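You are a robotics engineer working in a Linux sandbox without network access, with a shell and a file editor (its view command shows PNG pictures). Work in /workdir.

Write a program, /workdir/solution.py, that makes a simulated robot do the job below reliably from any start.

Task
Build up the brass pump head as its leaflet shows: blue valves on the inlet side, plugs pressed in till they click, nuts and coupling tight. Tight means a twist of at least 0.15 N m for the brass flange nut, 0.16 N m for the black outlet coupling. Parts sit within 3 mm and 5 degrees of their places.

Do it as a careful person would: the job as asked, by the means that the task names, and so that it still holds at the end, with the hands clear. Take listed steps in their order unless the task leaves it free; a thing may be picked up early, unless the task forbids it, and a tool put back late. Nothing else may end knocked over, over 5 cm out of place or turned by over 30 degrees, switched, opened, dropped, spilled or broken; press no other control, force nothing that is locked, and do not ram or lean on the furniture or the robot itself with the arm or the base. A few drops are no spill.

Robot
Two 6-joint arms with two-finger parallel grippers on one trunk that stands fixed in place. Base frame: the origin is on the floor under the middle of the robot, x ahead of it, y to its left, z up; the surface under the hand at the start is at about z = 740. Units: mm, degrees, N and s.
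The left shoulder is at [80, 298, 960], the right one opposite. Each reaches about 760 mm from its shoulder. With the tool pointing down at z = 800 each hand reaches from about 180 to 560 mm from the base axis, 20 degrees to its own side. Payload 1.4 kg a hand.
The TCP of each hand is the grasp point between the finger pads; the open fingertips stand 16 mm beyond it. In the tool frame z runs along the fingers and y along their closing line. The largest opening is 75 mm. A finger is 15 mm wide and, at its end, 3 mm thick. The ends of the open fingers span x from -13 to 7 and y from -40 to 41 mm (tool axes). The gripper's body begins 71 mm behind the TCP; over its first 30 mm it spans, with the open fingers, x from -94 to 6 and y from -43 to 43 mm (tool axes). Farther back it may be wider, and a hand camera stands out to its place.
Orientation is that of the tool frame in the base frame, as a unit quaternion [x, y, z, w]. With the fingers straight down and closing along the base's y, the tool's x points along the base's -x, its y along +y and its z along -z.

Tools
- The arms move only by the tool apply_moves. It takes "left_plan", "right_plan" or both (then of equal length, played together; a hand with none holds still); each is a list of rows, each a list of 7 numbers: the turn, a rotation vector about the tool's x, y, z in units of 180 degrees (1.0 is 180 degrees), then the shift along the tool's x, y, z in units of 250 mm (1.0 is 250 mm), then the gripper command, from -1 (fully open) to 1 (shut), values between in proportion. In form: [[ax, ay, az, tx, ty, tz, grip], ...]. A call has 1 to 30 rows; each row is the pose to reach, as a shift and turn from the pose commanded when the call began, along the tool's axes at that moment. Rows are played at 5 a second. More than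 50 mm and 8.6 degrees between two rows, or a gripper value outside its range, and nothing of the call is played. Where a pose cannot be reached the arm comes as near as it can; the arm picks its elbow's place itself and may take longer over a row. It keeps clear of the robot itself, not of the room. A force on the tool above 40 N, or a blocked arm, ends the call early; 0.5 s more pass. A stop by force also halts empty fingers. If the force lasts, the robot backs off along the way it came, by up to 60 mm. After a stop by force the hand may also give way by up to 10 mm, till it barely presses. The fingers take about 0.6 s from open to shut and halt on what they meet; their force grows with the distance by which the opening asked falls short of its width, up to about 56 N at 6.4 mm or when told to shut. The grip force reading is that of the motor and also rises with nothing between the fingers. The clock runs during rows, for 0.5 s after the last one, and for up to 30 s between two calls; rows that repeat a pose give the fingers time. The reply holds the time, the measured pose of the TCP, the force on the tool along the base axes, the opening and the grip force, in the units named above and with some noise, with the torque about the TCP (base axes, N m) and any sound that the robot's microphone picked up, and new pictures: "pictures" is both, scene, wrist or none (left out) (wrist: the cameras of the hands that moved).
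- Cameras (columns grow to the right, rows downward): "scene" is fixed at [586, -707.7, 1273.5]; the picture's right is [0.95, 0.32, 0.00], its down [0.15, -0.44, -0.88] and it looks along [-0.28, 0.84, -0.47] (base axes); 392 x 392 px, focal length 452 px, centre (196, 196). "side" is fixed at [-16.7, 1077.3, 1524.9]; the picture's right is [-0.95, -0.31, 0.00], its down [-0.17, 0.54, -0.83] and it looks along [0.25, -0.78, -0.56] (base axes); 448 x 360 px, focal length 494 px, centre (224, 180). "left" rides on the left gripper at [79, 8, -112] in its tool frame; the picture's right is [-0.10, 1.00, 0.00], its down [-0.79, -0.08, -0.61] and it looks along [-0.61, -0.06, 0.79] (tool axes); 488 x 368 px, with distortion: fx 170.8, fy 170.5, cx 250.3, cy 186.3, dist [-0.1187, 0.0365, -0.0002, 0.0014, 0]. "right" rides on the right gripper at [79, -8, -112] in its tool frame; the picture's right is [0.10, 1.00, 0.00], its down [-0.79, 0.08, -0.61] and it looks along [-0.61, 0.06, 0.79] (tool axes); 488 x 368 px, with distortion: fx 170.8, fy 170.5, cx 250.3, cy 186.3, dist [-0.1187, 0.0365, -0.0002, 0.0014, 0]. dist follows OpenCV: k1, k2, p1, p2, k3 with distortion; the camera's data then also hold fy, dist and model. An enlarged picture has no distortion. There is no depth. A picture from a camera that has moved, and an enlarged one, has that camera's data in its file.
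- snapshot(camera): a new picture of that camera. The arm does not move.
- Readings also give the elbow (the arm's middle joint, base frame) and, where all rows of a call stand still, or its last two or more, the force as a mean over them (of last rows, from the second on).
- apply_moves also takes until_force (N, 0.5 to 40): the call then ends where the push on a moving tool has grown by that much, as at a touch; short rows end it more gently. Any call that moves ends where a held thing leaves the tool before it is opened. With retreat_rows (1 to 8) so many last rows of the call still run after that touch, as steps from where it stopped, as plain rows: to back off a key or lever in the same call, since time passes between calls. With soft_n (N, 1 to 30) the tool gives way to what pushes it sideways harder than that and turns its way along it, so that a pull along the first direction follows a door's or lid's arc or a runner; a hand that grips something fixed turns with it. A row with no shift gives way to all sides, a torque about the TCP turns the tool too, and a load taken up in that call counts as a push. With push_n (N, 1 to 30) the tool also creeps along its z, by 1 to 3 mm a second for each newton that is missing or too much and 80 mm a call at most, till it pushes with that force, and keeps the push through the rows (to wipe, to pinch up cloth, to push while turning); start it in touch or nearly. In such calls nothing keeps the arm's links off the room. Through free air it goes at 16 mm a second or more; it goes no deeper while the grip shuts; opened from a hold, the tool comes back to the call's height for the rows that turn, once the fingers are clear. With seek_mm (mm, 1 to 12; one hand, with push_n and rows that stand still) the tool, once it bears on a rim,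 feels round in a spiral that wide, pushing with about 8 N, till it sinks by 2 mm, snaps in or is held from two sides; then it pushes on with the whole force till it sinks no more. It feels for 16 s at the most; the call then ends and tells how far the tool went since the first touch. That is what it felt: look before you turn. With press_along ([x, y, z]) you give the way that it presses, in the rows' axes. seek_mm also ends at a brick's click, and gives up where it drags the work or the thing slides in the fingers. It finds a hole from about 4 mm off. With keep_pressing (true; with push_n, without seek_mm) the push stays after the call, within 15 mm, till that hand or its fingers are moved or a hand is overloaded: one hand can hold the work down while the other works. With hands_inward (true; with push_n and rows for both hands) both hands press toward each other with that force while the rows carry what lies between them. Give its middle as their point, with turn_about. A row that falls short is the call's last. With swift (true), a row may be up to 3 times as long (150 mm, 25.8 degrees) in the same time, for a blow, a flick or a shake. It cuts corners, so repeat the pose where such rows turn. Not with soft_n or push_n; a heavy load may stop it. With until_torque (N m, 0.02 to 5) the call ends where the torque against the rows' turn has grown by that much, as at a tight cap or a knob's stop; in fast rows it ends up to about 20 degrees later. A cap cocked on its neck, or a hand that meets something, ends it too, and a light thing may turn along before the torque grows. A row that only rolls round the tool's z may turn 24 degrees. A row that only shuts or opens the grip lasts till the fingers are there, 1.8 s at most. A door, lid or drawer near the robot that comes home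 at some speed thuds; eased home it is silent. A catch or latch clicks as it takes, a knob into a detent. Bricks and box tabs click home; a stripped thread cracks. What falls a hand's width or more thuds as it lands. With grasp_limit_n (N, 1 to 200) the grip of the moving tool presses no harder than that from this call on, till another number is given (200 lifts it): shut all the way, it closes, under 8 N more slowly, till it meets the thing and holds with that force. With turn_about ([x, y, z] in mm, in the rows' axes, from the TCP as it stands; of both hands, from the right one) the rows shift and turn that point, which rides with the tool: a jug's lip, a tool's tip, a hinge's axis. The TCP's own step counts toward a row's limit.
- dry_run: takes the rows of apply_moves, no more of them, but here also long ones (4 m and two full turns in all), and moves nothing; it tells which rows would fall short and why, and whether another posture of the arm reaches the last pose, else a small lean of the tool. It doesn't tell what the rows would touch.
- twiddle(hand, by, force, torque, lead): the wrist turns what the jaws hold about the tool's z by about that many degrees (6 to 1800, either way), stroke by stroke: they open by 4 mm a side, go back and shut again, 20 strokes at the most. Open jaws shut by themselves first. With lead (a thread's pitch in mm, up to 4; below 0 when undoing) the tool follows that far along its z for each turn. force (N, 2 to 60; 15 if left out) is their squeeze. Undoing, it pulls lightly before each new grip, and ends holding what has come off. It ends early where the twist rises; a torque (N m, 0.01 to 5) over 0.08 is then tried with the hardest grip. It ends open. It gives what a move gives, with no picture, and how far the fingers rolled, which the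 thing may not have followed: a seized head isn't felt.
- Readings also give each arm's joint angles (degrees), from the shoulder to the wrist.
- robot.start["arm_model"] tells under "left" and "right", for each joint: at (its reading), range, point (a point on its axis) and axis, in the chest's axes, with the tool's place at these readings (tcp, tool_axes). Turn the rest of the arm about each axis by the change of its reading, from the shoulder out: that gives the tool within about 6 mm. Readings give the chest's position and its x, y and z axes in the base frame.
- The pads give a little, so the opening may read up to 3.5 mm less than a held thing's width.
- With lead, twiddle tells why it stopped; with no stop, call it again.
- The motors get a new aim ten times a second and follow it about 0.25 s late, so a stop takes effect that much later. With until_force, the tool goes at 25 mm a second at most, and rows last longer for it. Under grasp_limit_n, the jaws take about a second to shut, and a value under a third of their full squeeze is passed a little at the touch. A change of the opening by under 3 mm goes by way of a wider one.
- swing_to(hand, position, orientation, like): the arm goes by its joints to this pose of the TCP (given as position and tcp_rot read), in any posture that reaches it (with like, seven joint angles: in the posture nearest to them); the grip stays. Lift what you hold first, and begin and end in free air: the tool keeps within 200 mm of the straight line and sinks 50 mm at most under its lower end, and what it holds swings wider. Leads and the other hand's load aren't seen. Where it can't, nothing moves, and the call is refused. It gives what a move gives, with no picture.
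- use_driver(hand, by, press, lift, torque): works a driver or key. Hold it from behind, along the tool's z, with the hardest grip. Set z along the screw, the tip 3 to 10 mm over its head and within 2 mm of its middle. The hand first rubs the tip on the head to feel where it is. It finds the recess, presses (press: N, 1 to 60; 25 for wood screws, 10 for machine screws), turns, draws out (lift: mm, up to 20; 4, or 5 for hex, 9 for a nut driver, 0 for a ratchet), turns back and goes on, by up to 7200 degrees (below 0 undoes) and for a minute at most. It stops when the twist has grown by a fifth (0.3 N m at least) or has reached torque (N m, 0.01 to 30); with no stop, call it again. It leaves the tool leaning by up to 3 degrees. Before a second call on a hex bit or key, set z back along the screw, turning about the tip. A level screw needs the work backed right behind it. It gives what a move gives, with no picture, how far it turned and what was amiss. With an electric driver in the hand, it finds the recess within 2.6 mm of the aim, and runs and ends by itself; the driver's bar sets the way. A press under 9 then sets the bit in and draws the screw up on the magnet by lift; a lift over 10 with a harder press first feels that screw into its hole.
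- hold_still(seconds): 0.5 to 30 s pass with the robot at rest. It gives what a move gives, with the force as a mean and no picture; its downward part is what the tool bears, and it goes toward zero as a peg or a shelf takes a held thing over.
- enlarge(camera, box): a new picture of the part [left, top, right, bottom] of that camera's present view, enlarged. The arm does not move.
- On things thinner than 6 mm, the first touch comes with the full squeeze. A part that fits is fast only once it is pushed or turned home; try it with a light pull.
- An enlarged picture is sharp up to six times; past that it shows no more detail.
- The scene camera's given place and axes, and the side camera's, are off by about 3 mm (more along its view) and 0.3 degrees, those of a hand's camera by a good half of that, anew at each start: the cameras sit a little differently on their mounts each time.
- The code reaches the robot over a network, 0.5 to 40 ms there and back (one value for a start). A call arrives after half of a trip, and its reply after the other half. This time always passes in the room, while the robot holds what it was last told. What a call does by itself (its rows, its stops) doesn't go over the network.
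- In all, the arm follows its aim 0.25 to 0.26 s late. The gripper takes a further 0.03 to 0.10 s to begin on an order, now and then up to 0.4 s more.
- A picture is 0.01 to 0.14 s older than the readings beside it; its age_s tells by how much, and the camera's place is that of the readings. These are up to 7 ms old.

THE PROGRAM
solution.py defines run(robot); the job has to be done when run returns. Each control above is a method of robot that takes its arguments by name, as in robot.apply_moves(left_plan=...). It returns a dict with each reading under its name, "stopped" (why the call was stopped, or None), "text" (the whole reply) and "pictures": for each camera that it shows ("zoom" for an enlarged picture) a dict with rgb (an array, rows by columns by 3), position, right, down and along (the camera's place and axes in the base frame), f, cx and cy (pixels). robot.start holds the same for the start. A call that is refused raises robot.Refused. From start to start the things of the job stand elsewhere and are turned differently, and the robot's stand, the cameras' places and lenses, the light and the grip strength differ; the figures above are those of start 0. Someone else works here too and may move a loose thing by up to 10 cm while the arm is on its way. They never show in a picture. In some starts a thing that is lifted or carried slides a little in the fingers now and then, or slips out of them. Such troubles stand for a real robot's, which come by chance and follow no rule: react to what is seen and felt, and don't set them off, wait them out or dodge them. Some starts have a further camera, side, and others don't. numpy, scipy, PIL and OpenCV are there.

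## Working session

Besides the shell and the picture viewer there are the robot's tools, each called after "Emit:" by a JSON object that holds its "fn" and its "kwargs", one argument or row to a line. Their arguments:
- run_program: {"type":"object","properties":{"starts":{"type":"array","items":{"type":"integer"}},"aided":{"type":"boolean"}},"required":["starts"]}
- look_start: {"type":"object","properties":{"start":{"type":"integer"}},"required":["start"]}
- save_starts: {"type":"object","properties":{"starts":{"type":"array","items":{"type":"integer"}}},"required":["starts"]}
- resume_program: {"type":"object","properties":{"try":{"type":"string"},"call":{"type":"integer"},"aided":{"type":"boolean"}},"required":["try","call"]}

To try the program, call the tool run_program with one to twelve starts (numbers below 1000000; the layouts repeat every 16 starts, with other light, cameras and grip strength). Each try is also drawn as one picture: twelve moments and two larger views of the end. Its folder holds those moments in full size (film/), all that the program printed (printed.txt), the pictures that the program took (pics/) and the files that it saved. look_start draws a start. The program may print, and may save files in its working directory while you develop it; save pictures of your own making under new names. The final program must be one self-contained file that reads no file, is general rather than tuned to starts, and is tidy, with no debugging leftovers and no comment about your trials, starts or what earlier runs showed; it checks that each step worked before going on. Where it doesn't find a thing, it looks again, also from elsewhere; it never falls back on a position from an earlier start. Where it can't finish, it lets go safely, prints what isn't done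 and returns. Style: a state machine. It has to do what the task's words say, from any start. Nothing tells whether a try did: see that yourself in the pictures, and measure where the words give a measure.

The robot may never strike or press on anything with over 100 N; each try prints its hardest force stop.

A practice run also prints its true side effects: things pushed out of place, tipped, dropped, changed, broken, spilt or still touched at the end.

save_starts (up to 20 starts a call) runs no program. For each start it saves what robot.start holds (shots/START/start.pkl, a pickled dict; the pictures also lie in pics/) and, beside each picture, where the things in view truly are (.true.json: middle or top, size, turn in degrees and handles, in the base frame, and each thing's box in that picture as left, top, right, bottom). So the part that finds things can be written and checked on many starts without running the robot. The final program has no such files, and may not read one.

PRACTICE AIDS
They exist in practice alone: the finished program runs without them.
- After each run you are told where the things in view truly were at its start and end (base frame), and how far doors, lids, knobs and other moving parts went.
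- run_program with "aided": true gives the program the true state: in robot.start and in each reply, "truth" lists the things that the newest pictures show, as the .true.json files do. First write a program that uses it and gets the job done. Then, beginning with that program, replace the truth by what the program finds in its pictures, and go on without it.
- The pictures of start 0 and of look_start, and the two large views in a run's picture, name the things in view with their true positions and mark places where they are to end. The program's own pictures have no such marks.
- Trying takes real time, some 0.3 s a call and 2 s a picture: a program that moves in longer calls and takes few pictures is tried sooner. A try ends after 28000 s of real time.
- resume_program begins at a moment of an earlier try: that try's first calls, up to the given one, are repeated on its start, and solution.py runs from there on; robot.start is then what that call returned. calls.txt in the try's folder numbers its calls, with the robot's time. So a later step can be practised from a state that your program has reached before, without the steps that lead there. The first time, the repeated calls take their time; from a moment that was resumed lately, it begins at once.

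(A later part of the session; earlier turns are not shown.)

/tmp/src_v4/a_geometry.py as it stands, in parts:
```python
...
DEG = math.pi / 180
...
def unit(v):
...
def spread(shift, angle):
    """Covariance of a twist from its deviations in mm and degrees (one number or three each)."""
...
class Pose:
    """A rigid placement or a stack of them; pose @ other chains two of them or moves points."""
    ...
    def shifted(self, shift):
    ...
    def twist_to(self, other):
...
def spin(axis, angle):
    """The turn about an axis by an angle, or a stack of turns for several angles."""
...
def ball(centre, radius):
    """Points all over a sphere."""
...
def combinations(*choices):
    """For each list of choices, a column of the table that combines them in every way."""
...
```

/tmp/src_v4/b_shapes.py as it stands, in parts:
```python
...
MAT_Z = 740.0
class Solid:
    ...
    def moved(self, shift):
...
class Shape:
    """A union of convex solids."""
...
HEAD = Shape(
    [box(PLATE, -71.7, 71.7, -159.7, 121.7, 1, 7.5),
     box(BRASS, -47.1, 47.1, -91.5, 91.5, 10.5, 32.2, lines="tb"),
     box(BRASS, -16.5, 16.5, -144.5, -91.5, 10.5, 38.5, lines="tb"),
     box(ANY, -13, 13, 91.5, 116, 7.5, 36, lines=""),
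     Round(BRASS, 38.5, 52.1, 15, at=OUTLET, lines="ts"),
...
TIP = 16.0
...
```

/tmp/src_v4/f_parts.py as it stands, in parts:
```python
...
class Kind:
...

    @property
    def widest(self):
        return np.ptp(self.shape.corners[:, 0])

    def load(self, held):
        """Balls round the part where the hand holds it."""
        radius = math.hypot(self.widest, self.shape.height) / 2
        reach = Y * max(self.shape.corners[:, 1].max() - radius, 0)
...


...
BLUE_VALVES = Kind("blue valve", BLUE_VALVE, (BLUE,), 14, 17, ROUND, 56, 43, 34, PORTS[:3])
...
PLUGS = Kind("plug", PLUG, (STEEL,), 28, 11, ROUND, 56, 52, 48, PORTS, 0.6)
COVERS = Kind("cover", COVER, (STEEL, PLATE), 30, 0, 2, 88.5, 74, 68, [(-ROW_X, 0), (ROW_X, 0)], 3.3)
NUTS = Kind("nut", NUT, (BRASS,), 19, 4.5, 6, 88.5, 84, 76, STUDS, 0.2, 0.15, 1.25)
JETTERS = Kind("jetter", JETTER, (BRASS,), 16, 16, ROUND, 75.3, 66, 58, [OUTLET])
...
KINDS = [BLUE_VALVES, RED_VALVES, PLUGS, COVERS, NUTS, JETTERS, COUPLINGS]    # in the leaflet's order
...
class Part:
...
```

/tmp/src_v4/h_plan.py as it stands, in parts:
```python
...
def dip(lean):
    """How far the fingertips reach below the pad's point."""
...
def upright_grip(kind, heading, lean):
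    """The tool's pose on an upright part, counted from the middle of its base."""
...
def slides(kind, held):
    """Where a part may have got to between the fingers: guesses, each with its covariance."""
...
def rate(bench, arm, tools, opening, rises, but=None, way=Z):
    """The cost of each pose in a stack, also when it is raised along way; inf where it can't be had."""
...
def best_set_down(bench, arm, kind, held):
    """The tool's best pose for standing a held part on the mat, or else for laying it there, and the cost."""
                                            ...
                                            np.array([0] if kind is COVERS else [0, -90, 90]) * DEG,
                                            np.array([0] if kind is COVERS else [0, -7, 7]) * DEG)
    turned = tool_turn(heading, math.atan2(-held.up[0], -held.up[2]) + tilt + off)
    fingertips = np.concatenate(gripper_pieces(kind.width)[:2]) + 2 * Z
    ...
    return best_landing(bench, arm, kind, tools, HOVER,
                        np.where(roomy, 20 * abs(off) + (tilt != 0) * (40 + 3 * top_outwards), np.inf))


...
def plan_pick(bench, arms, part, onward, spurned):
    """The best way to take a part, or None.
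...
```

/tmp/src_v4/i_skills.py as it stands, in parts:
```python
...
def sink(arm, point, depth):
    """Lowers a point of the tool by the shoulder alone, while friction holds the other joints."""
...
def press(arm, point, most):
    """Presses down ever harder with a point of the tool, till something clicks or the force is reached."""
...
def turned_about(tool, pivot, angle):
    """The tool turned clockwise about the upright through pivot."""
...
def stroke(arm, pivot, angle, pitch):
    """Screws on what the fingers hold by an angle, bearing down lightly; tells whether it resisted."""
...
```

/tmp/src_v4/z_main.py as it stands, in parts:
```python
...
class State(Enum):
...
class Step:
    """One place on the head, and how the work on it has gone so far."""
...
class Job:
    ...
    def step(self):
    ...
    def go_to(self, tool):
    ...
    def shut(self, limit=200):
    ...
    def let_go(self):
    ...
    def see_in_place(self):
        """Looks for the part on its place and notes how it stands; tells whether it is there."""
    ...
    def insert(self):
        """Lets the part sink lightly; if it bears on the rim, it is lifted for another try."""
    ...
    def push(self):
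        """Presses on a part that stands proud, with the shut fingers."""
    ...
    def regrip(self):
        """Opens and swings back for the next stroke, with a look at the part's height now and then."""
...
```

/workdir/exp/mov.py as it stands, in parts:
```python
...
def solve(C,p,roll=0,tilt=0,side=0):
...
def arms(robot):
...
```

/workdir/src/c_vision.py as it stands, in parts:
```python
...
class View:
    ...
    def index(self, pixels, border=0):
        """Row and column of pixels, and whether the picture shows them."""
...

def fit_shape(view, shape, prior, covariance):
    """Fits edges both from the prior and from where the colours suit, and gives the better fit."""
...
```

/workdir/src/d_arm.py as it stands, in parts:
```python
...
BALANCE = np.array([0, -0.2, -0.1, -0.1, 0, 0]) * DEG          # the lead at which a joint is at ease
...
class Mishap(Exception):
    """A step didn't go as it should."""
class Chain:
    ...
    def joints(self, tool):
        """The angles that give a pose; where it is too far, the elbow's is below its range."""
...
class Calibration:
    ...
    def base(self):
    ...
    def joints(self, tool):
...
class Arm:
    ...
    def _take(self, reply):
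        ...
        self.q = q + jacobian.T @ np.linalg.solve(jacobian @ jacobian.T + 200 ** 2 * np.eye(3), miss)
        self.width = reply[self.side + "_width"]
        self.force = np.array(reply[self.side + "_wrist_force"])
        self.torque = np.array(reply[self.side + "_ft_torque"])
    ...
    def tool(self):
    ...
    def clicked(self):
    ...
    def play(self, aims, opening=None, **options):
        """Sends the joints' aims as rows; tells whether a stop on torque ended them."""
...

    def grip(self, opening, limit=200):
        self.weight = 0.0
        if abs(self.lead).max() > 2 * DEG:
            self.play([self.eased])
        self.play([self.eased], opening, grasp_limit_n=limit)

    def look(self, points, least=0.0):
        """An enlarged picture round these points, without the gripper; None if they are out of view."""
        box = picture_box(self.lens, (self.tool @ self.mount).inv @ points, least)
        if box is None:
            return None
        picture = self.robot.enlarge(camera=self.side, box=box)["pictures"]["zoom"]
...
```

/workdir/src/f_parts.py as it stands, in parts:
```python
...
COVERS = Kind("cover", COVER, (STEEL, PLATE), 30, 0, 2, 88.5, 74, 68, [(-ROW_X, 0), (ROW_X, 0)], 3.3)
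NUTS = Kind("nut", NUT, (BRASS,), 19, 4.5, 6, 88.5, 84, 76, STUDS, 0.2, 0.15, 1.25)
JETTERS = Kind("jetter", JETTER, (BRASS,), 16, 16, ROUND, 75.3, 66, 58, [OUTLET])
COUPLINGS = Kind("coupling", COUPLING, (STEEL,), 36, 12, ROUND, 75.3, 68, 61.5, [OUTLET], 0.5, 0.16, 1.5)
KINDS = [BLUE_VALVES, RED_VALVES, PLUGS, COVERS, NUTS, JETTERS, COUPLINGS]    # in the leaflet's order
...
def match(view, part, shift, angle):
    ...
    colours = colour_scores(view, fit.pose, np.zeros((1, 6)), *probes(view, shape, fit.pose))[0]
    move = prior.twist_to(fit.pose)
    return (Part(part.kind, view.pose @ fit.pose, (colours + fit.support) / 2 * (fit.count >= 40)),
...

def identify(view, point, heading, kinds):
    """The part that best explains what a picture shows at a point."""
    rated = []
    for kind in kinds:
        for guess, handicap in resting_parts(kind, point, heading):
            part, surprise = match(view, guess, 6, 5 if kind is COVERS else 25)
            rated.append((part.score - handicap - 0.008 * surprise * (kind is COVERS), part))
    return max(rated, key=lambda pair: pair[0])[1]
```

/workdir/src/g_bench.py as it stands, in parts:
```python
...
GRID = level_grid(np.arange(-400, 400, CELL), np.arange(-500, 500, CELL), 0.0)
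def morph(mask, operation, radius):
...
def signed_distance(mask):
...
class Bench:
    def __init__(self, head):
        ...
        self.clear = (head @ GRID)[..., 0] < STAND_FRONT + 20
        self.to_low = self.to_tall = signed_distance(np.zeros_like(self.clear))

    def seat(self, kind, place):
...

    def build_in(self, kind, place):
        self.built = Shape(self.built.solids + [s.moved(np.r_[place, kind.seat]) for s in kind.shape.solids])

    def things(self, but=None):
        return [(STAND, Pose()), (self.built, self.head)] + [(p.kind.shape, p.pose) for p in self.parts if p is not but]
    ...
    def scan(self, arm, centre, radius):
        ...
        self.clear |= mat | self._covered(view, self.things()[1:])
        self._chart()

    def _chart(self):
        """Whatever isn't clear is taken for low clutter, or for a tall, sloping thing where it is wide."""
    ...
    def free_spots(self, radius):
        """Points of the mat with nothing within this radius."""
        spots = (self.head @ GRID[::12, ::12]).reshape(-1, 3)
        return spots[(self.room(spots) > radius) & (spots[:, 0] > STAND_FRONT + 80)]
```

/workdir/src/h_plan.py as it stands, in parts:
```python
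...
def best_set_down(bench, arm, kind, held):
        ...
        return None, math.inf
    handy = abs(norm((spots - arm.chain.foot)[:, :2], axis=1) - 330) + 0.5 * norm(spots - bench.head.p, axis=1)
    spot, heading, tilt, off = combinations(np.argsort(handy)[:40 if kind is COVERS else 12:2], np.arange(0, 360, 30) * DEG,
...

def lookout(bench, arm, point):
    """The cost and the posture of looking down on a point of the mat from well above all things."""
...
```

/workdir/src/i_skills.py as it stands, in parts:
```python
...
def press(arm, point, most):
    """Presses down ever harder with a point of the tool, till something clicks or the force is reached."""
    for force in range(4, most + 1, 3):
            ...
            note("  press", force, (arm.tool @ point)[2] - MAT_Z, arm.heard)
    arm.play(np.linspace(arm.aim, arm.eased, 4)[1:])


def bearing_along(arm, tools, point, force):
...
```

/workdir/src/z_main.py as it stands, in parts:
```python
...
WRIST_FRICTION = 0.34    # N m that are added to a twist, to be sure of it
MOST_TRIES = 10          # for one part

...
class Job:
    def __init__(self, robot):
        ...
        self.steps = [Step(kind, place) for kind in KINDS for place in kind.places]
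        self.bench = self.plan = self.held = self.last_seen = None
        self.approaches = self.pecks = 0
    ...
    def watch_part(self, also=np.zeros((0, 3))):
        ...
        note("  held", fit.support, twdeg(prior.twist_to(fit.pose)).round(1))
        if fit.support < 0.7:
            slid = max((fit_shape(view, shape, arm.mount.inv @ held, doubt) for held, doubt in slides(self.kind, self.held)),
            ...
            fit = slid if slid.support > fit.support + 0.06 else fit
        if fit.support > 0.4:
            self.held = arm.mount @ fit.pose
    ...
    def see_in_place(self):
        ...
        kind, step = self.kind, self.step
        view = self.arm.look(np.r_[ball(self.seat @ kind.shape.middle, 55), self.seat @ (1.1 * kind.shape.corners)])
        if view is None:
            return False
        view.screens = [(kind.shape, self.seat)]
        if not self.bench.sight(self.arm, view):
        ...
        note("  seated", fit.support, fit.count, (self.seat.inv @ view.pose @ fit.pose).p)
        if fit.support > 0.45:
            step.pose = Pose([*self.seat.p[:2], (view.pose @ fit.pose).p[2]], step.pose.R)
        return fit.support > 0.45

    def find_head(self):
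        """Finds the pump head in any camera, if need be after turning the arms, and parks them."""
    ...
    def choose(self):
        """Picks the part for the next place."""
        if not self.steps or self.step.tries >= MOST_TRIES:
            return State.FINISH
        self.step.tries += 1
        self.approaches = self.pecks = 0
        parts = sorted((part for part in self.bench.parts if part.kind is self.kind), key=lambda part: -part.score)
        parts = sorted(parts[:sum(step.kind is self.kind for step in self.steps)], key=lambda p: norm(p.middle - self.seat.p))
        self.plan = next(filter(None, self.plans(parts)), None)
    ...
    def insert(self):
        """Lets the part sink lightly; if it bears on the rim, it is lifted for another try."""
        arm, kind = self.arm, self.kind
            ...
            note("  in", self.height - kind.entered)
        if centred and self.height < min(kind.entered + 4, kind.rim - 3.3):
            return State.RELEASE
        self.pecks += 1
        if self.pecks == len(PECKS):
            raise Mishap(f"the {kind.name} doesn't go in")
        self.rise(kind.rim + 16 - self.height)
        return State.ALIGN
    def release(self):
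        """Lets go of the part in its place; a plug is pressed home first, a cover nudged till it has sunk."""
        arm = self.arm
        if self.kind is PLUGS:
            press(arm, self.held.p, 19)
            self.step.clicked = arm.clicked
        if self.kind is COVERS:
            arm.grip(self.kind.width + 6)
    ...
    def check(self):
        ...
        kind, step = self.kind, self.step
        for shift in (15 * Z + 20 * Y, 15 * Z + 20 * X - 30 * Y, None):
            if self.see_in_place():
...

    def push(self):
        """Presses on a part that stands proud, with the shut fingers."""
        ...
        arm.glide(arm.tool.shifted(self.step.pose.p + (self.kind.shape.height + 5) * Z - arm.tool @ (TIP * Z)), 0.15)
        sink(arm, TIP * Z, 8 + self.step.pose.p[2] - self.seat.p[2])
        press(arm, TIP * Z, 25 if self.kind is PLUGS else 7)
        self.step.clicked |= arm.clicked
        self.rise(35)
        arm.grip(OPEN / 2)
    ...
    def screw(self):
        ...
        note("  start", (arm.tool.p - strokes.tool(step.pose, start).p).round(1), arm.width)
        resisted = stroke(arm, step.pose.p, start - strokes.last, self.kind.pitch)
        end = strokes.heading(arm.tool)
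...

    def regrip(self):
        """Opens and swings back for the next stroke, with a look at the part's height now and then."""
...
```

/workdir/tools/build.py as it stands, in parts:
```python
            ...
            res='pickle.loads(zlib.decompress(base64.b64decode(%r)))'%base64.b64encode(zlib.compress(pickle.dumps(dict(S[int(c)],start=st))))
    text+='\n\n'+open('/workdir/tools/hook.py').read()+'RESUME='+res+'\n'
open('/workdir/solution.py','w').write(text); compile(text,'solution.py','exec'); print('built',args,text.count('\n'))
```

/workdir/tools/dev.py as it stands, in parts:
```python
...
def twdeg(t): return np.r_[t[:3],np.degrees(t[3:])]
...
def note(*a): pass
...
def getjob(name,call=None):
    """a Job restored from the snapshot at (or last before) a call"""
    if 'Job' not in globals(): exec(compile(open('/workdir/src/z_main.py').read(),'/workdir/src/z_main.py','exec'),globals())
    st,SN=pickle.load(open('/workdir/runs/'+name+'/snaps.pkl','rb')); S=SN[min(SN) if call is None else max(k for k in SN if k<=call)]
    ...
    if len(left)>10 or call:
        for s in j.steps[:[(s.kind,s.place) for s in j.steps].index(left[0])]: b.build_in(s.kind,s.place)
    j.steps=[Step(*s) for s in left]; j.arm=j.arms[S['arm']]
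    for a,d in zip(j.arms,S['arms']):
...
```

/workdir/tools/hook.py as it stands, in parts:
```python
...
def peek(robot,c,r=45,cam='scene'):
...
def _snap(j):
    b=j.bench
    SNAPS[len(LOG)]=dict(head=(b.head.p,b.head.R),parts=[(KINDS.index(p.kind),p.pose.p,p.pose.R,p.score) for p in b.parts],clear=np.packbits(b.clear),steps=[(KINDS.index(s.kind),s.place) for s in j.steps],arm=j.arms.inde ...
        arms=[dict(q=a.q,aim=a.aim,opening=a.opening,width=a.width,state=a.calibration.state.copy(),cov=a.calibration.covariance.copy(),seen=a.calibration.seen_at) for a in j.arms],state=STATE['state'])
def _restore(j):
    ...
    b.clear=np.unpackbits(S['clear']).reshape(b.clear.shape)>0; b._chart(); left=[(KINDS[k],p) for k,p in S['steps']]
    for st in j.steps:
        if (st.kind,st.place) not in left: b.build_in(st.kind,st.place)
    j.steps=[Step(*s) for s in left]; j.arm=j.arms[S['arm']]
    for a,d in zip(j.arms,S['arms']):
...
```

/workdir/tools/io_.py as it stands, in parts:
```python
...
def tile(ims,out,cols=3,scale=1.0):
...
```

```bash
cd /workdir && cat > /tmp/ly.py <<'E'
from dev import *
import dev
j=getjob('019_start73',300); b=j.bench
for leans in ([-36,-24,-12,0,10,20,30,40,50],[-52,-44,-36,-24,-12,0,10,20,30,40,50]):
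  dev.LEANS=np.array(leans)*DEG
  for kind,tilt in ((NUTS,100),(PLUGS,80),(JETTERS,90),(BLUE_VALVES,100)):
    j.steps=[Step(kind,kind.places[-1])]
    for pt in ((410,-232),):
        out=[]; t0=time.time()
        for h in range(0,360,30):
            pose=Pose([*pt,750])@spin(Z,h*DEG)@spin(Y,tilt*DEG)@Pose(-kind.shape.middle); pose=pose.shifted(Z*(MAT_Z-(pose@kind.shape.corners)[:,2].min()))
            p=plan_pick(b,j.arms[1:],Part(kind,pose),lambda arm,held:best_set_down(b,arm,kind,held)[1],[])
            out.append('--' if p is None else f"{p.cost:.0f}({math.degrees(math.asin(p.tool.R[2,0])):.0f})")
        print(kind.name,pt,' '.join(out),round((time.time()-t0)/12,1))
E
./py /tmp/ly.py
```

```text
nut (410, -232) 44(-0) 44(-0) 44(-0) 42(-0) 42(-0) 42(-0) 42(-10) 42(-10) 42(-0) 42(-0) 42(-0) 44(-0) 0.9
plug (410, -232) 44(-0) 44(-0) 7(24) 42(-0) 7(-50) 6(-50) 6(-50) 7(-50) 7(-50) 6(36) 6(36) 7(24) 1.0
jetter (410, -232) 44(-0) 44(-0) 10(24) 42(-0) 8(-50) 7(-50) 7(-50) 8(-50) 8(36) 7(36) 7(36) 10(24) 0.8
blue valve (410, -232) 44(-0) 44(-0) 44(-0) 42(-0) 10(-50) 10(-50) 9(-50) 10(-50) 10(36) 9(36) 10(36) 44(-0) 0.9
nut (410, -232) 44(-0) 44(-0) 44(-0) 42(-0) 42(-0) 42(-0) 42(-10) 42(-10) 42(-0) 42(-0) 42(-0) 44(-0) 0.7
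plug (410, -232) 44(-0) 44(-0) 7(24) 42(-0) 7(-50) 6(-50) 6(-50) 7(-50) 7(-50) 6(36) 6(36) 7(24) 0.7
jetter (410, -232) 44(-0) 44(-0) 10(24) 42(-0) 8(-50) 7(-50) 7(-50) 8(-50) 8(36) 7(36) 7(36) 10(24) 0.7
blue valve (410, -232) 44(-0) 44(-0) 44(-0) 42(-0) 10(-50) 10(-50) 9(-50) 10(-50) 10(36) 9(36) 10(36) 44(-0) 0.6
```

```bash
cd /workdir && cat > /tmp/e2.py <<'E'
from sub import *
sub('f_parts.py','''    def load(self, held):''','''    @property
    def toppling(self):
        """The tilt from which the part falls over rather than back on its base."""
        corners = self.shape.corners
        return math.atan2(corners[corners[:, 2] < 1, 0].max(), 0.6 * self.shape.height)

    def load(self, held):''')
sub('h_plan.py','''np.array([0] if kind is COVERS else [0, -7, 7]) * DEG)''','''[0] if kind is COVERS else np.linspace(-0.44, 0.44, 5))''')
sub('h_plan.py','''+ tilt + off)''','''+ tilt + off * kind.toppling)''')
sub('h_plan.py','20 * abs(off)','7 * abs(off)')
E
./py /tmp/e2.py; sed -i 's/for leans in .*/for leans in ([-36,-24,-12,0,10,20,30,40,50],):/; s/for pt in ((410,-232),)/for pt in ((410,-232),(290,-120),(520,-200))/' /tmp/ly.py; ./py /tmp/ly.py
```

```text
nut (410, -232) 44(-0) 44(-0) 9(24) 42(-0) 10(-40) 9(-50) 9(-50) 9(-40) 9(36) 8(36) 8(36) 9(24) 0.9
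nut (290, -120) 44(-0) 45(-0) 45(-0) 9(24) 9(24) 42(-0) 42(-0) 42(-10) 10(-40) 9(24) 10(-40) 10(24) 0.6
nut (520, -200) 45(-10) 45(-10) 45(-10) 42(-0) 10(24) 42(-10) 9(-50) 9(-50) 10(-40) 9(24) 43(-0) 45(-10) 0.7
plug (410, -232) 8(12) 8(12) 7(24) 9(12) 7(-50) 6(-50) 6(-50) 7(-50) 7(-50) 6(36) 6(36) 7(24) 1.0
plug (290, -120) 44(-0) 44(-10) 44(-10) 7(24) 7(24) 9(12) 42(-0) 42(-0) 7(-50) 7(36) 7(-40) 7(24) 0.8
plug (520, -200) 45(-10) 45(-10) 45(-10) 10(12) 8(24) 9(-20) 6(-50) 6(-50) 7(-50) 7(24) 10(12) 45(-10) 0.7
jetter (410, -232) 44(-0) 44(-0) 11(24) 42(-0) 8(-50) 7(-50) 7(-50) 8(-50) 8(36) 7(36) 7(36) 11(24) 1.0
jetter (290, -120) 45(-10) 45(-10) 45(-10) 11(24) 12(24) 42(-0) 42(-0) 42(-0) 8(-50) 7(-50) 8(-50) 12(24) 0.8
jetter (520, -200) 45(-10) 45(-10) 45(-10) 42(-0) 12(24) 42(-10) 7(-50) 7(-50) 7(-50) 8(36) 42(-0) 45(-10) 0.8
blue valve (410, -232) 44(-0) 44(-0) 44(-0) 42(-0) 9(-50) 9(-50) 8(-50) 10(-50) 9(36) 8(36) 9(36) 44(-0) 1.0
blue valve (290, -120) 45(-10) 45(-10) 45(-10) 44(12) 42(-0) 42(-0) 42(-0) 42(-0) 9(-50) 9(-50) 10(-50) 43(-0) 0.7
blue valve (520, -200) 45(-10) 45(-10) 45(-10) 42(-0) 42(-10) 42(-10) 8(-50) 8(-50) 9(-50) 11(-50) 43(-0) 45(-10) 0.7
```

```bash
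cd /workdir && cat > /tmp/e3.py <<'E'
from sub import *
# grip waits for the fingers
between('d_arm.py','    def grip(self','    def look(self','''    def grip(self, opening, limit=200):
        """Moves the fingers, and waits till they are there or squeeze something."""
        self.weight = 0.0
        if abs(self.lead).max() > 2 * DEG:
            self.play([self.eased])
        for _ in range(3):
            self.play([self.eased], opening, grasp_limit_n=limit)
            if abs(self.width - opening) < 3 or (not opening and self.squeeze > 18):
                break

''')
sub('d_arm.py','''        self.width = reply[self.side + "_width"]
''','''        self.width, self.squeeze = reply[self.side + "_width"], reply[self.side + "_finger_force"]
''')
# bare mat
sub('g_bench.py','''        self.to_low = self.to_tall = signed_distance(np.zeros_like(self.clear))''','''        self.bare = np.zeros_like(self.clear)
        self.to_low = self.to_tall = signed_distance(self.bare)''')
sub('g_bench.py','''        self._chart()

    def _chart''','''        self.bare |= mat
        self._chart()

    def _chart''')
sub('g_bench.py','''        spots = (self.head @ GRID[::12, ::12]).reshape(-1, 3)
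''','''        bare = morph(morph(self.bare, cv2.MORPH_CLOSE, 4), cv2.MORPH_ERODE, radius)
        spots = self.head @ GRID[::12, ::12][bare[::12, ::12]]
''')
between('g_bench.py','    def build_in(self','    def things(','''    def build_up(self, fitted):
        self.built = Shape(HEAD.solids + [s.moved(np.r_[place, kind.seat]) for kind, place in fitted for s in kind.shape.solids])

''')
sub('h_plan.py','axis=1) - 330) + 0.5 * norm','axis=1) - 360) + 0.4 * norm')
sub('h_plan.py','''def lookout(''','''def vantages(bench, arm, kind, place):
    """Poses of the tool from which its camera looks aslant at a place, the handiest first."""
    heading, lean = combinations(np.arange(0, 360, 45) * DEG, np.array([0, 20, 40]) * DEG)
    tools = upright_grip(kind, heading + lean, lean).shifted(bench.seat(kind, place).p + (kind.rim - kind.seat + 32) * Z)
    cost = rate(bench, arm, tools, arm.width, (0,)) + 2 * abs(arm.calibration.joints(tools) - arm.q).max(1)
    return [tools[k] for k in np.argsort(cost)[:3] if math.isfinite(cost[k])]


def lookout(''')
sub('f_parts.py','88.5, 84, 76','88.5, 83.5, 76')
sub('f_parts.py','75.3, 68, 61.5','75.3, 67.5, 61.5')
sub('c_vision.py','''def fit_shape(''','''def surprise(prior, covariance, pose):
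    """The squared distance of a pose from a prior, in units of its spread."""
    move = prior.twist_to(pose)
    return move @ np.linalg.solve(covariance, move)


def fit_shape(''')
between('f_parts.py','    move = prior.twist_to(fit.pose)','\n\ndef identify','''    score = (colours + fit.support) / 2 * (fit.count >= 40)
    return Part(part.kind, view.pose @ fit.pose, score), surprise(prior, covariance, fit.pose)
''')
sub('f_parts.py','part, surprise = match','part, unlikely = match'); sub('f_parts.py','0.008 * surprise','0.008 * unlikely')
M='z_main.py'
between(M,'        if fit.support < 0.7:','        if fit.support > 0.4:','''        best = fit.support + 0.06
        for held, doubt in slides(self.kind, self.held) if fit.support < 0.7 else ():
            slid = fit_shape(view, shape, arm.mount.inv @ held, doubt)
            score = slid.support - 0.01 * max(surprise(held, doubt, arm.mount @ slid.pose) - 4, 0)
            note("    slid", slid.support, twdeg(prior.twist_to(slid.pose)).round(1), score)
            if score > best:
                fit, best = slid, score
''')
sub(M,'''MOST_TRIES = 10 ''','''SNUG = 0.6               # mm over its cover at which a nut waits for the other one, lest the cover tilt
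MOST_TRIES = 10 ''')
sub(M,'''        self.bench = self.plan = self.held''','''        self.done = []
        self.bench = self.plan = self.held''')
sub(M,'''    @property
    def gripping''','''    @property
    def proud(self):
        """How far the part on its place stands over its seat."""
        return self.step.pose.p[2] - self.seat.p[2]

    @property
    def gripping''')
sub(M,'''        view = self.arm.look(np.r_[ball(self.seat @ kind.shape.middle, 55), self.seat @ (1.1 * kind.shape.corners)])
        if view is None:
            return False
''','''        if unit(self.arm.tool @ self.arm.mount.p - self.seat.p)[2] > 0.965:    # heights don't show from straight above
            return False
        view = self.arm.look(np.r_[ball(self.seat @ kind.shape.middle, 55), self.seat @ (1.1 * kind.shape.corners)])
        if view is None:
            return False
''')
sub(M,'''        if fit.support > 0.45:
            step.pose = Pose([*self.seat.p[:2], (view.pose @ fit.pose).p[2]], step.pose.R)
''','''        higher = (view.pose @ fit.pose).p[2] - step.pose.p[2]
        if fit.support > 0.45 and not (kind.pitch and abs(higher) < 2):    # counted turns are more exact
            step.pose = step.pose.shifted((higher - 0.4 * kind.pitch) * Z)
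''')
sub(M,'''        if not self.steps or self.step.tries >= MOST_TRIES:
            return State.FINISH
''','''        self.bench.build_up((step.kind, step.place) for step in self.done + self.steps[1:] if step.pose is not None)
        if self.steps and self.step.pose is not None:
            return State.ENGAGE
        if not self.steps or self.step.tries >= MOST_TRIES:
            return State.FINISH
''')
sub(M,'''parts[:sum(step.kind is self.kind for step in self.steps)]''','''parts[:sum(step.kind is self.kind and step.pose is None for step in self.steps)]''')
sub(M,'''kind.rim - 3.3):
            return State.RELEASE
''','''kind.rim - 3.3):
            self.step.pose = self.step.pose.shifted((kind.entered - kind.rim) * Z)
            self.step.clicked = kind is PLUGS and press(arm, self.held.p, 19)
            if self.step.clicked or kind is not PLUGS:
                return State.RELEASE
''')
sub(M,'''"""Lets the part sink lightly; if it bears on the rim, it is lifted for another try."""''','''"""Lets the part sink lightly, and presses a plug home; if it doesn't go in, it is lifted for another try."""''')
sub(M,'''a plug is pressed home first, a cover nudged till it has sunk."""
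        arm = self.arm
        if self.kind is PLUGS:
            press(arm, self.held.p, 19)
            self.step.clicked = arm.clicked
''','''a cover is nudged till it has sunk."""
        arm = self.arm
''')
between(M,'        for shift in (15 * Z + 20 * Y','    def push(self)','''        if not (self.see_in_place() or any(map(self.see_from, vantages(self.bench, self.arm, kind, step.place)))):
            step.pose, self.last_seen = None, self.seat.p
            raise Mishap(f"the {kind.name} isn't in its place")
        if kind.twist and (self.proud > 1.2 or not step.tight):
            return State.ENGAGE
        if self.proud > 1.8 or (kind is PLUGS and not step.clicked and not step.pushes):
            return State.PUSH
        self.done.append(self.steps.pop(0))
        return State.CHOOSE

''')
sub(M,'''    def find_head(self):''','''    def see_from(self, tool):
        self.go_to(tool)
        return self.see_in_place()

    def find_head(self):''')
sub(M,'''        sink(arm, TIP * Z, 8 + self.step.pose.p[2] - self.seat.p[2])
        press(arm, TIP * Z, 25 if self.kind is PLUGS else 7)
        self.step.clicked |= arm.clicked
''','''        sink(arm, TIP * Z, 8 + self.proud)
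        self.step.clicked |= press(arm, TIP * Z, 25 if self.kind is PLUGS else 7)
''')
sub('i_skills.py','''till something clicks or the force is reached."""''','''up to a force; tells whether something clicked."""''')
sub('i_skills.py','''    arm.play(np.linspace(arm.aim, arm.eased, 4)[1:])
''','''    arm.play(np.linspace(arm.aim, arm.eased, 4)[1:])
    return arm.clicked
''')
between(M,'        resisted = stroke(arm','    def regrip(self)','''        waits = any(other.kind is NUTS and other.place[0] == step.place[0] and other.pose is None for other in self.steps)
        to_go = 2 * math.pi * (self.proud - SNUG * waits) / self.kind.pitch
        resisted = to_go < 10 * DEG or stroke(arm, step.pose.p, min(start - strokes.last, to_go), self.kind.pitch)
        end = strokes.heading(arm.tool)
        note("  stroke", step.strokes, resisted, (start - end) / DEG, (arm.tool.p - strokes.tool(step.pose, end).p).round(1), arm.width, arm.torque)
        turns = (start - end) / (2 * math.pi)
        step.turns += turns
        step.pose = Pose(self.seat.p + max(self.proud - turns * self.kind.pitch, 0) * Z) @ spin(Z, end)
        arrived = start - end > to_go - 10 * DEG
        if waits and arrived:
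            self.let_go()
            self.steps.insert(1, self.steps.pop(0))
            return State.CHOOSE
        return State.TIGHTEN if resisted or arrived else State.REGRIP

''')
H='tools/hook.py'
sub(H,'''steps=[(KINDS.index(s.kind),s.place) for s in j.steps],''','''steps=[(KINDS.index(s.kind),s.place) for s in j.steps],poses=[s.pose and (s.pose.p,s.pose.R) for s in j.steps],bare=np.packbits(b.bare),tints=[a.tint for a in j.arms],''')
sub(H,'''    for st in j.steps:
        if (st.kind,st.place) not in left: b.build_in(st.kind,st.place)
    j.steps=[Step(*s) for s in left];''','''    j.done=[Step(s.kind,s.place,Pose()) for s in j.steps if (s.kind,s.place) not in left]; b.build_up((s.kind,s.place) for s in j.done)
    b.bare=np.unpackbits(S.get('bare',S['clear'])).reshape(b.clear.shape)>0
    for a,t in zip(j.arms,S.get('tints',())): a.tint=t
    j.steps=[Step(*s,p and Pose(*p)) for s,p in zip(left,S.get('poses',[None]*30))];''')
sub('tools/dev.py','''        for s in j.steps[:[(s.kind,s.place) for s in j.steps].index(left[0])]: b.build_in(s.kind,s.place)
''','''        j.done=[Step(s.kind,s.place,Pose()) for s in j.steps[:[(s.kind,s.place) for s in j.steps].index(left[0])]]; b.build_up((s.kind,s.place) for s in j.done)
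    b.bare=np.unpackbits(S.get('bare',S['clear'])).reshape(b.clear.shape)>0
''')
E
./py /tmp/e3.py
cat > exp/x8.py <<'E'
CAP=1250
def _init(j,robot,_old=Job.__init__):
    _old(j,robot); j.round=0
    j.steps=[s for s in j.steps if s.place[0]<0]
Job.__init__=_init
def _tighten(j):
    arm=j.arm; j.shut(); S=j.plan; arm.heard=''; goal=[.5,.75][j.round]; lead=2.5; j.step.tight=False; h0=S.heading(arm.tool)
    while S.heading(arm.tool)>S.last:
        lead=min(lead+.5,6+2*j.round)
        arm.play([arm.calibration.joints(turned_about(arm.tool,j.step.pose.p,lead*DEG))+BALANCE]*2)
        note('  TW',j.step.place[1],j.step.turns*360+(h0-S.heading(arm.tool))/DEG,lead,arm.width,arm.torque[2],arm.heard); arm.heard=''
        if arm.torque[2]>goal or arm.width>19.5 and lead>4: j.step.tight=True; break
        if j.proud>.1 and arm.torque[2]<.2 or STATE['t']>CAP: break
    j.step.turns+=(h0-S.heading(arm.tool))/2/math.pi; j.step.pose=Pose(j.step.pose.p)@spin(Z,S.heading(arm.tool))
    arm.play([arm.q+BALANCE]); peek(j.robot,j.bench.head@(0,0,70),100)
    if not j.step.tight: return State.REGRIP
    j.let_go(); return State.CHECK
Job.tighten=_tighten
def _choose(j,_old=Job.choose):
    if not j.steps and not j.round:
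        j.round=1; j.steps=j.done[-2:]; j.done=j.done[:-2]
    return _old(j)
Job.choose=_choose
E
python3 tools/build.py exp/x8.py; ./py - <<'E'
from dev import *
j=getjob('019_start67',200); b=j.bench
print(j.kind.name,j.step.place,len(b.free_spots(40)))
for a in j.arms:
    for t in vantages(b,a,j.kind,j.step.place): print(np.degrees(a.calibration.joints(t)),unit(t@a.mount.p-j.seat.p))
E
```

```text
built ['exp/x8.py'] 2177
blue valve (-27.0, -43.0) 122Traceback (most recent call last):
  File "<stdin>", line 5, in <module>
  File "/workdir/src/h_plan.py", line 234, in vantages
    tools = upright_grip(kind, heading + lean, lean).shifted(bench.seat(kind, place).p + (kind.rim - kind.seat + 32) * Z)
            ~~~~~~~~~~~~^^^^^^^^^^^^^^^^^^^^^^^^^^^^
  File "/workdir/src/h_plan.py", line 25, in upright_grip
    return Pose((kind.tip + dip(lean)) * Z) @ tool_turn(heading, lean) @ PAD.inv
                ~~~~~~~~~~~~~~~~~~~~~~~^~~
ValueError: operands could not be broadcast together with shapes (24,) (3,) 
```

```bash
cd /workdir && ./py - <<'E'
from sub import *
sub('h_plan.py','Pose((kind.tip + dip(lean)) * Z)','Pose(np.multiply.outer(kind.tip + dip(lean), Z))')
sub('z_main.py','not (kind.pitch and abs(higher) < 2):','(abs(higher) > 2 or step.tight or not kind.pitch):')
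sub('z_main.py','# counted turns are more exact','# else counted turns are more exact')
from dev import *
j=getjob('019_start67',200); b=j.bench
for a in j.arms:
    for t in vantages(b,a,j.kind,j.step.place): print(np.degrees(a.calibration.joints(t)),unit(t@a.mount.p-j.seat.p))
E
python3 tools/build.py exp/x8.py
```

```text
[-53.66  30.77  98.19   7.65  -1.73  -4.26] [-0.45  0.6   0.66]
[-46.24  36.98  86.26  24.16  29.73  39.64] [0.11 0.74 0.66]
[-52.38  47.96  62.06  47.62   6.77  15.31] [-0.16  0.55  0.82]
[28.23 35.55 85.1  60.61  1.58 28.7 ] [-0.37 -0.04  0.93]
[ 33.69  22.1  104.24  43.87  18.32  57.78] [-0.54  0.21  0.82]
[ 32.03  18.33 110.26  32.69   5.59  12.1 ] [-0.53 -0.23  0.82]
built ['exp/x8.py'] 2177
```

Emit:
{"fn": "run_program", "kwargs": {
  "starts": [71,80,83,88,93,94]
}}

```text
start 71: the program ran to its end; ended at 1137 s after 726 calls; force stops 0; side effects: none; picture: runs/020_start71/film.png
truly, at the start (base frame, mm): blue check valve middle [465.0, 192.0, 755.0], turned -1.0 degrees; blue check valve middle [436.0, 54.0, 755.0], turned 158.0 degrees; blue check valve middle [506.0, 110.0, 755.0], turned -76.0 degrees; black valve cover middle [380.0, -72.0, 756.0], turned -90.0 degrees; red check valve middle [340.0, 156.0, 755.0], turned 157.0 degrees; red check valve middle [642.0, 130.0, 755.0], turned 77.0 degrees; red check valve middle [321.0, -150.0, 755.0], turned 13.0 degrees; black valve cover middle [430.0, -82.0, 756.0], turned -90.0 degrees; large jetter middle [359.0, -325.0, 753.0], turned -178.0 degrees; valve plug middle [431.0, 103.0, 750.0], turned -130.0 degrees; valve plug middle [691.0, 15.0, 750.0], turned 86.0 degrees; valve plug middle [364.0, 68.0, 750.0], turned 61.0 degrees; brass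 flange nut middle [584.0, -280.0, 747.0], turned 48.0 degrees; brass flange nut middle [679.0, -184.0, 747.0], turned 23.0 degrees; valve plug middle [688.0, 234.0, 750.0], turned 63.0 degrees; valve plug middle [397.0, 176.0, 750.0], turned 43.0 degrees
truly, at the end (base frame, mm): blue check valve middle [528.0, -24.0, 789.0], turned -23.0 degrees; blue check valve middle [528.0, -110.0, 789.0], turned 124.0 degrees; blue check valve middle [528.0, -68.0, 789.0], turned -91.0 degrees; black valve cover middle [528.0, -68.0, 812.0], turned 90.0 degrees; red check valve middle [340.0, 156.0, 755.0], turned 157.0 degrees; red check valve middle [642.0, 130.0, 755.0], turned 77.0 degrees; red check valve middle [321.0, -150.0, 755.0], turned 13.0 degrees; black valve cover middle [430.0, -82.0, 756.0], turned -90.0 degrees; large jetter middle [359.0, -325.0, 753.0], turned -178.0 degrees; valve plug middle [528.0, -110.0, 798.0], turned -120.0 degrees; valve plug middle [691.0, 15.0, 750.0], turned 86.0 degrees; valve plug middle [528.0, -68.0, 798.0], turned 29.0 degrees; brass flange nut middle [528.0, -144.0, 823.0], turned 53.0 degrees; brass flange nut middle [679.0, -184.0, 747.0], turned 23.0 degrees; valve plug middle [688.0, 234.0, 750.0], turned 63.0 degrees; valve plug middle [397.0, 176.0, 750.0], turned 43.0 degrees
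APPROACH: the blue valve doesn't lie as it did
INSERT: the plug doesn't go in
SCREW: the fingers didn't close on the nut
The pump head is built up.
calls 726 sim 1137 real 1346 cpu 110

start 80: the program ran to its end; ended at 950 s after 565 calls; force stops 0; side effects: none; picture: runs/020_start80/film.png
truly, at the start (base frame, mm): blue check valve middle [298.0, 375.0, 755.0], turned 116.0 degrees; blue check valve middle [550.0, 158.0, 755.0], turned -54.0 degrees; blue check valve middle [528.0, 97.0, 755.0], turned 72.0 degrees; black valve cover middle [218.0, 23.0, 756.0], turned -99.0 degrees; red check valve middle [210.0, 283.0, 755.0], turned -57.0 degrees; red check valve middle [413.0, 281.0, 755.0], turned -163.0 degrees; red check valve middle [544.0, 247.0, 755.0], turned 145.0 degrees; black valve cover middle [280.0, 18.0, 756.0], turned -90.0 degrees; large jetter middle [313.0, -72.0, 748.0], turned 98.0 degrees; valve plug middle [222.0, 351.0, 750.0], turned 9.0 degrees; valve plug middle [431.0, 202.0, 750.0], turned -95.0 degrees; valve plug middle [355.0, 235.0, 750.0], turned -10.0 degrees; brass flange nut middle [311.0, -207.0, 747.0], turned 9.0 degrees; brass flange nut middle [285.0, -131.0, 747.0], turned 53.0 degrees; valve plug middle [241.0, 225.0, 750.0], turned -159.0 degrees; valve plug middle [374.0, 166.0, 750.0], turned -115.0 degrees
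truly, at the end (base frame, mm): blue check valve middle [377.0, 76.0, 789.0], turned 134.0 degrees; blue check valve middle [377.0, 33.0, 789.0], turned -83.0 degrees; blue check valve middle [378.0, -10.0, 789.0], turned 58.0 degrees; black valve cover middle [218.0, 23.0, 756.0], turned -99.0 degrees; red check valve middle [210.0, 283.0, 755.0], turned -57.0 degrees; red check valve middle [413.0, 281.0, 755.0], turned -163.0 degrees; red check valve middle [544.0, 247.0, 755.0], turned 145.0 degrees; black valve cover middle [378.0, 32.0, 812.0], turned -90.0 degrees; large jetter middle [313.0, -72.0, 748.0], turned 98.0 degrees; valve plug middle [378.0, 76.0, 798.0], turned -39.0 degrees; valve plug middle [431.0, 202.0, 750.0], turned -95.0 degrees; valve plug middle [355.0, 235.0, 750.0], turned -10.0 degrees; brass flange nut middle [311.0, -207.0, 747.0], turned 9.0 degrees; brass flange nut middle [378.0, -43.0, 823.0], turned 45.0 degrees; valve plug middle [378.0, -10.0, 798.0], turned -50.0 degrees; valve plug middle [374.0, 166.0, 750.0], turned -115.0 degrees
The pump head is built up.
calls 565 sim 950 real 1211 cpu 91

start 83: the program ran to its end; ended at 936 s after 571 calls; force stops 0; side effects: none; picture: runs/020_start83/film.png
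truly, at the start (base frame, mm): blue check valve middle [578.0, 272.0, 755.0], turned 92.0 degrees; blue check valve middle [170.0, -64.0, 755.0], turned -27.0 degrees; blue check valve middle [443.0, 154.0, 755.0], turned 91.0 degrees; black valve cover middle [220.0, -82.0, 756.0], turned -90.0 degrees; red check valve middle [499.0, 141.0, 755.0], turned -9.0 degrees; red check valve middle [312.0, 95.0, 755.0], turned 87.0 degrees; red check valve middle [420.0, 300.0, 755.0], turned -90.0 degrees; black valve cover middle [286.0, -72.0, 756.0], turned -91.0 degrees; large jetter middle [538.0, -157.0, 753.0], turned 12.0 degrees; valve plug middle [331.0, 148.0, 750.0], turned 34.0 degrees; valve plug middle [596.0, 198.0, 750.0], turned -15.0 degrees; valve plug middle [519.0, -62.0, 750.0], turned -167.0 degrees; brass flange nut middle [299.0, -207.0, 747.0], turned -117.0 degrees; brass flange nut middle [478.0, -387.0, 747.0], turned 43.0 degrees; valve plug middle [511.0, 65.0, 750.0], turned -150.0 degrees; valve plug middle [232.0, 248.0, 750.0], turned -111.0 degrees
truly, at the end (base frame, mm): blue check valve middle [378.0, -24.0, 789.0], turned 44.0 degrees; blue check valve middle [377.0, -110.0, 789.0], turned 79.0 degrees; blue check valve middle [378.0, -67.0, 789.0], turned 76.0 degrees; black valve cover middle [220.0, -82.0, 756.0], turned -90.0 degrees; red check valve middle [499.0, 141.0, 755.0], turned -9.0 degrees; red check valve middle [312.0, 95.0, 755.0], turned 87.0 degrees; red check valve middle [420.0, 300.0, 755.0], turned -90.0 degrees; black valve cover middle [377.0, -68.0, 812.0], turned -90.0 degrees; large jetter middle [538.0, -157.0, 753.0], turned 12.0 degrees; valve plug middle [331.0, 148.0, 750.0], turned 34.0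 degrees; valve plug middle [596.0, 198.0, 750.0], turned -15.0 degrees; valve plug middle [519.0, -62.0, 750.0], turned -167.0 degrees; brass flange nut middle [299.0, -207.0, 747.0], turned -117.0 degrees; brass flange nut middle [378.0, 9.0, 823.0], turned -49.0 degrees; valve plug middle [378.0, -110.0, 798.0], turned -165.0 degrees; valve plug middle [378.0, -24.0, 798.0], turned -178.0 degrees
APPROACH: the blue valve doesn't lie as it did
The pump head is built up.
calls 571 sim 936 real 1223 cpu 91

start 88: the program ran to its end; ended at 1002 s after 677 calls; force stops 0; side effects: none; picture: runs/020_start88/film.png
truly, at the start (base frame, mm): blue check valve middle [315.0, -8.0, 755.0], turned 14.0 degrees; blue check valve middle [316.0, 265.0, 755.0], turned -114.0 degrees; blue check valve middle [356.0, -47.0, 755.0], turned 11.0 degrees; black valve cover middle [426.0, -44.0, 756.0], turned -45.0 degrees; red check valve middle [545.0, 351.0, 755.0], turned -156.0 degrees; red check valve middle [486.0, 368.0, 755.0], turned 133.0 degrees; red check valve middle [520.0, 298.0, 755.0], turned -172.0 degrees; black valve cover middle [470.0, 1.0, 756.0], turned -45.0 degrees; large jetter middle [612.0, -115.0, 753.0], turned 167.0 degrees; valve plug middle [386.0, 227.0, 750.0], turned 11.0 degrees; valve plug middle [351.0, 354.0, 750.0], turned -72.0 degrees; valve plug middle [412.0, 343.0, 750.0], turned -145.0 degrees; brass flange nut middle [660.0, -215.0, 747.0], turned 41.0 degrees; brass flange nut middle [503.0, -154.0, 747.0], turned 20.0 degrees; valve plug middle [377.0, 88.0, 750.0], turned -105.0 degrees; valve plug middle [266.0, 167.0, 750.0], turned -139.0 degrees
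truly, at the end (base frame, mm): blue check valve middle [527.0, 78.0, 789.0], turned 46.0 degrees; blue check valve middle [496.0, 109.0, 789.0], turned -100.0 degrees; blue check valve middle [558.0, 48.0, 789.0], turned 61.0 degrees; black valve cover middle [426.0, -44.0, 756.0], turned -45.0 degrees; red check valve middle [545.0, 351.0, 755.0], turned -156.0 degrees; red check valve middle [486.0, 368.0, 755.0], turned 133.0 degrees; red check valve middle [520.0, 298.0, 755.0], turned -172.0 degrees; black valve cover middle [527.0, 78.0, 812.0], turned -45.0 degrees; large jetter middle [612.0, -115.0, 753.0], turned 167.0 degrees; valve plug middle [386.0, 227.0, 750.0], turned 11.0 degrees; valve plug middle [497.0, 109.0, 798.0], turned -102.0 degrees; valve plug middle [527.0, 78.0, 798.0], turned -175.0 degrees; brass flange nut middle [660.0, -215.0, 747.0], turned 41.0 degrees; brass flange nut middle [581.0, 24.0, 823.0], turned 30.0 degrees; valve plug middle [377.0, 88.0, 750.0], turned -105.0 degrees; valve plug middle [266.0, 167.0, 750.0], turned -139.0 degrees
APPROACH: the blue valve doesn't lie as it did
TIGHTEN: the left arm was stopped: stopped in row 1 (left hand): the held thing left the tool; the commanded pose is now the measured one
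The pump head is built up.
calls 677 sim 1002 real 1247 cpu 90

start 93: the program ran to its end; ended at 894 s after 551 calls; force stops 0; side effects: none; picture: runs/020_start93/film.png
truly, at the start (base frame, mm): blue check valve middle [435.0, 230.0, 755.0], turned 12.0 degrees; blue check valve middle [518.0, 3.0, 755.0], turned 116.0 degrees; blue check valve middle [228.0, 119.0, 755.0], turned 119.0 degrees; black valve cover middle [202.0, -111.0, 756.0], turned -97.0 degrees; red check valve middle [389.0, 46.0, 755.0], turned -43.0 degrees; red check valve middle [280.0, 40.0, 755.0], turned 178.0 degrees; red check valve middle [175.0, 162.0, 755.0], turned 42.0 degrees; black valve cover middle [285.0, -141.0, 756.0], turned -95.0 degrees; large jetter middle [373.0, -365.0, 753.0], turned 82.0 degrees; valve plug middle [300.0, 132.0, 750.0], turned 84.0 degrees; valve plug middle [489.0, -120.0, 750.0], turned 29.0 degrees; valve plug middle [339.0, 80.0, 750.0], turned 71.0 degrees; brass flange nut middle [531.0, -206.0, 747.0], turned -22.0 degrees; brass flange nut middle [455.0, -352.0, 747.0], turned 78.0 degrees; valve plug middle [492.0, 55.0, 750.0], turned -77.0 degrees; valve plug middle [431.0, 122.0, 750.0], turned 145.0 degrees
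truly, at the end (base frame, mm): blue check valve middle [378.0, -74.0, 789.0], turned -28.0 degrees; blue check valve middle [378.0, -160.0, 789.0], turned 87.0 degrees; blue check valve middle [378.0, -117.0, 789.0], turned 77.0 degrees; black valve cover middle [202.0, -111.0, 756.0], turned -97.0 degrees; red check valve middle [389.0, 46.0, 755.0], turned -43.0 degrees; red check valve middle [280.0, 40.0, 755.0], turned 178.0 degrees; red check valve middle [175.0, 162.0, 755.0], turned 42.0 degrees; black valve cover middle [377.0, -118.0, 812.0], turned -90.0 degrees; large jetter middle [373.0, -365.0, 753.0], turned 82.0 degrees; valve plug middle [378.0, -74.0, 798.0], turned 69.0 degrees; valve plug middle [489.0, -120.0, 750.0], turned 29.0 degrees; valve plug middle [339.0, 80.0, 750.0], turned 71.0 degrees; brass flange nut middle [531.0, -206.0, 747.0], turned -22.0 degrees; brass flange nut middle [455.0, -352.0, 747.0], turned 78.0 degrees; valve plug middle [378.0, -160.0, 798.0], turned -108.0 degrees; valve plug middle [378.0, -118.0, 798.0], turned 116.0 degrees
The pump head is built up.
calls 551 sim 894 real 1121 cpu 91

start 94: the program ran to its end; ended at 1027 s after 632 calls; force stops 0; side effects: none; picture: runs/020_start94/film.png
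truly, at the start (base frame, mm): blue check valve middle [280.0, 353.0, 755.0], turned -80.0 degrees; blue check valve middle [377.0, 219.0, 755.0], turned 89.0 degrees; blue check valve middle [406.0, 372.0, 755.0], turned -47.0 degrees; black valve cover middle [189.0, 28.0, 751.0], turned -90.0 degrees; red check valve middle [204.0, 236.0, 755.0], turned -70.0 degrees; red check valve middle [470.0, 290.0, 755.0], turned 66.0 degrees; red check valve middle [575.0, 171.0, 755.0], turned -96.0 degrees; black valve cover middle [279.0, 14.0, 756.0], turned -78.0 degrees; large jetter middle [331.0, -265.0, 753.0], turned 16.0 degrees; valve plug middle [196.0, 296.0, 750.0], turned 178.0 degrees; valve plug middle [544.0, 309.0, 750.0], turned 95.0 degrees; valve plug middle [255.0, 191.0, 750.0], turned 71.0 degrees; brass flange nut middle [323.0, 217.0, 747.0], turned 59.0 degrees; brass flange nut middle [481.0, -217.0, 747.0], turned -85.0 degrees; valve plug middle [457.0, 360.0, 750.0], turned 44.0 degrees; valve plug middle [273.0, 282.0, 750.0], turned 17.0 degrees
truly, at the end (base frame, mm): blue check valve middle [377.0, 33.0, 789.0], turned -167.0 degrees; blue check valve middle [378.0, -10.0, 789.0], turned 66.0 degrees; blue check valve middle [378.0, 76.0, 789.0], turned -49.0 degrees; black valve cover middle [377.0, 32.0, 812.0], turned 90.0 degrees; red check valve middle [204.0, 236.0, 755.0], turned -70.0 degrees; red check valve middle [470.0, 290.0, 755.0], turned 66.0 degrees; red check valve middle [575.0, 171.0, 755.0], turned -96.0 degrees; black valve cover middle [279.0, 14.0, 756.0], turned -78.0 degrees; large jetter middle [331.0, -265.0, 753.0], turned 16.0 degrees; valve plug middle [378.0, 33.0, 798.0], turned -179.0 degrees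; valve plug middle [544.0, 309.0, 750.0], turned 95.0 degrees; valve plug middle [378.0, -10.0, 798.0], turned 57.0 degrees; brass flange nut middle [323.0, 217.0, 747.0], turned 59.0 degrees; brass flange nut middle [481.0, -217.0, 747.0], turned -85.0 degrees; valve plug middle [378.0, 76.0, 798.0], turned -119.0 degrees; valve plug middle [273.0, 282.0, 750.0], turned 17.0 degrees
SCREW: the left arm was stopped: stopped in row 8 (left hand): the held thing left the tool; the commanded pose is now the measured one
SCREW: the left arm was stopped: stopped in row 8 (left hand): the held thing left the tool; the commanded pose is now the measured one
SCREW: the left arm was stopped: stopped in row 11 (left hand): the held thing left the tool; the commanded pose is now the measured one
The pump head is built up.
calls 632 sim 1027 real 1294 cpu 99
```

```bash
cd /workdir && cat > /tmp/c1.py <<'E'
from dev import *
ims=[]
for d in sorted(glob.glob('runs/020*')):
    S={}
    for l in open(d+'/notes.txt'):
        if '  TW' in l:
            w=l.split(); S.setdefault(w[3],[]).append((float(w[4]),float(w[7]),float(w[6])))
            if len(w)>8: print(d[-2:],l.strip())
    A=[np.array(v) for v in S.values()]
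    ims.append(plot([a[:,:2] for a in A]+[np.c_[a[:,0],(a[:,2]-18)/10] for a in A],d[-2:]+' '+' '.join(S),(750,300),((2130,0),(2430,.9)),True))
tile(ims,'view/c1.png',2)
E
./py /tmp/c1.py; grep -c "heard: pop" runs/020*/notes.txt
```

```text
runs/020_start71/notes.txt:0
runs/020_start80/notes.txt:0
runs/020_start83/notes.txt:0
runs/020_start88/notes.txt:0
runs/020_start93/notes.txt:0
runs/020_start94/notes.txt:0
```

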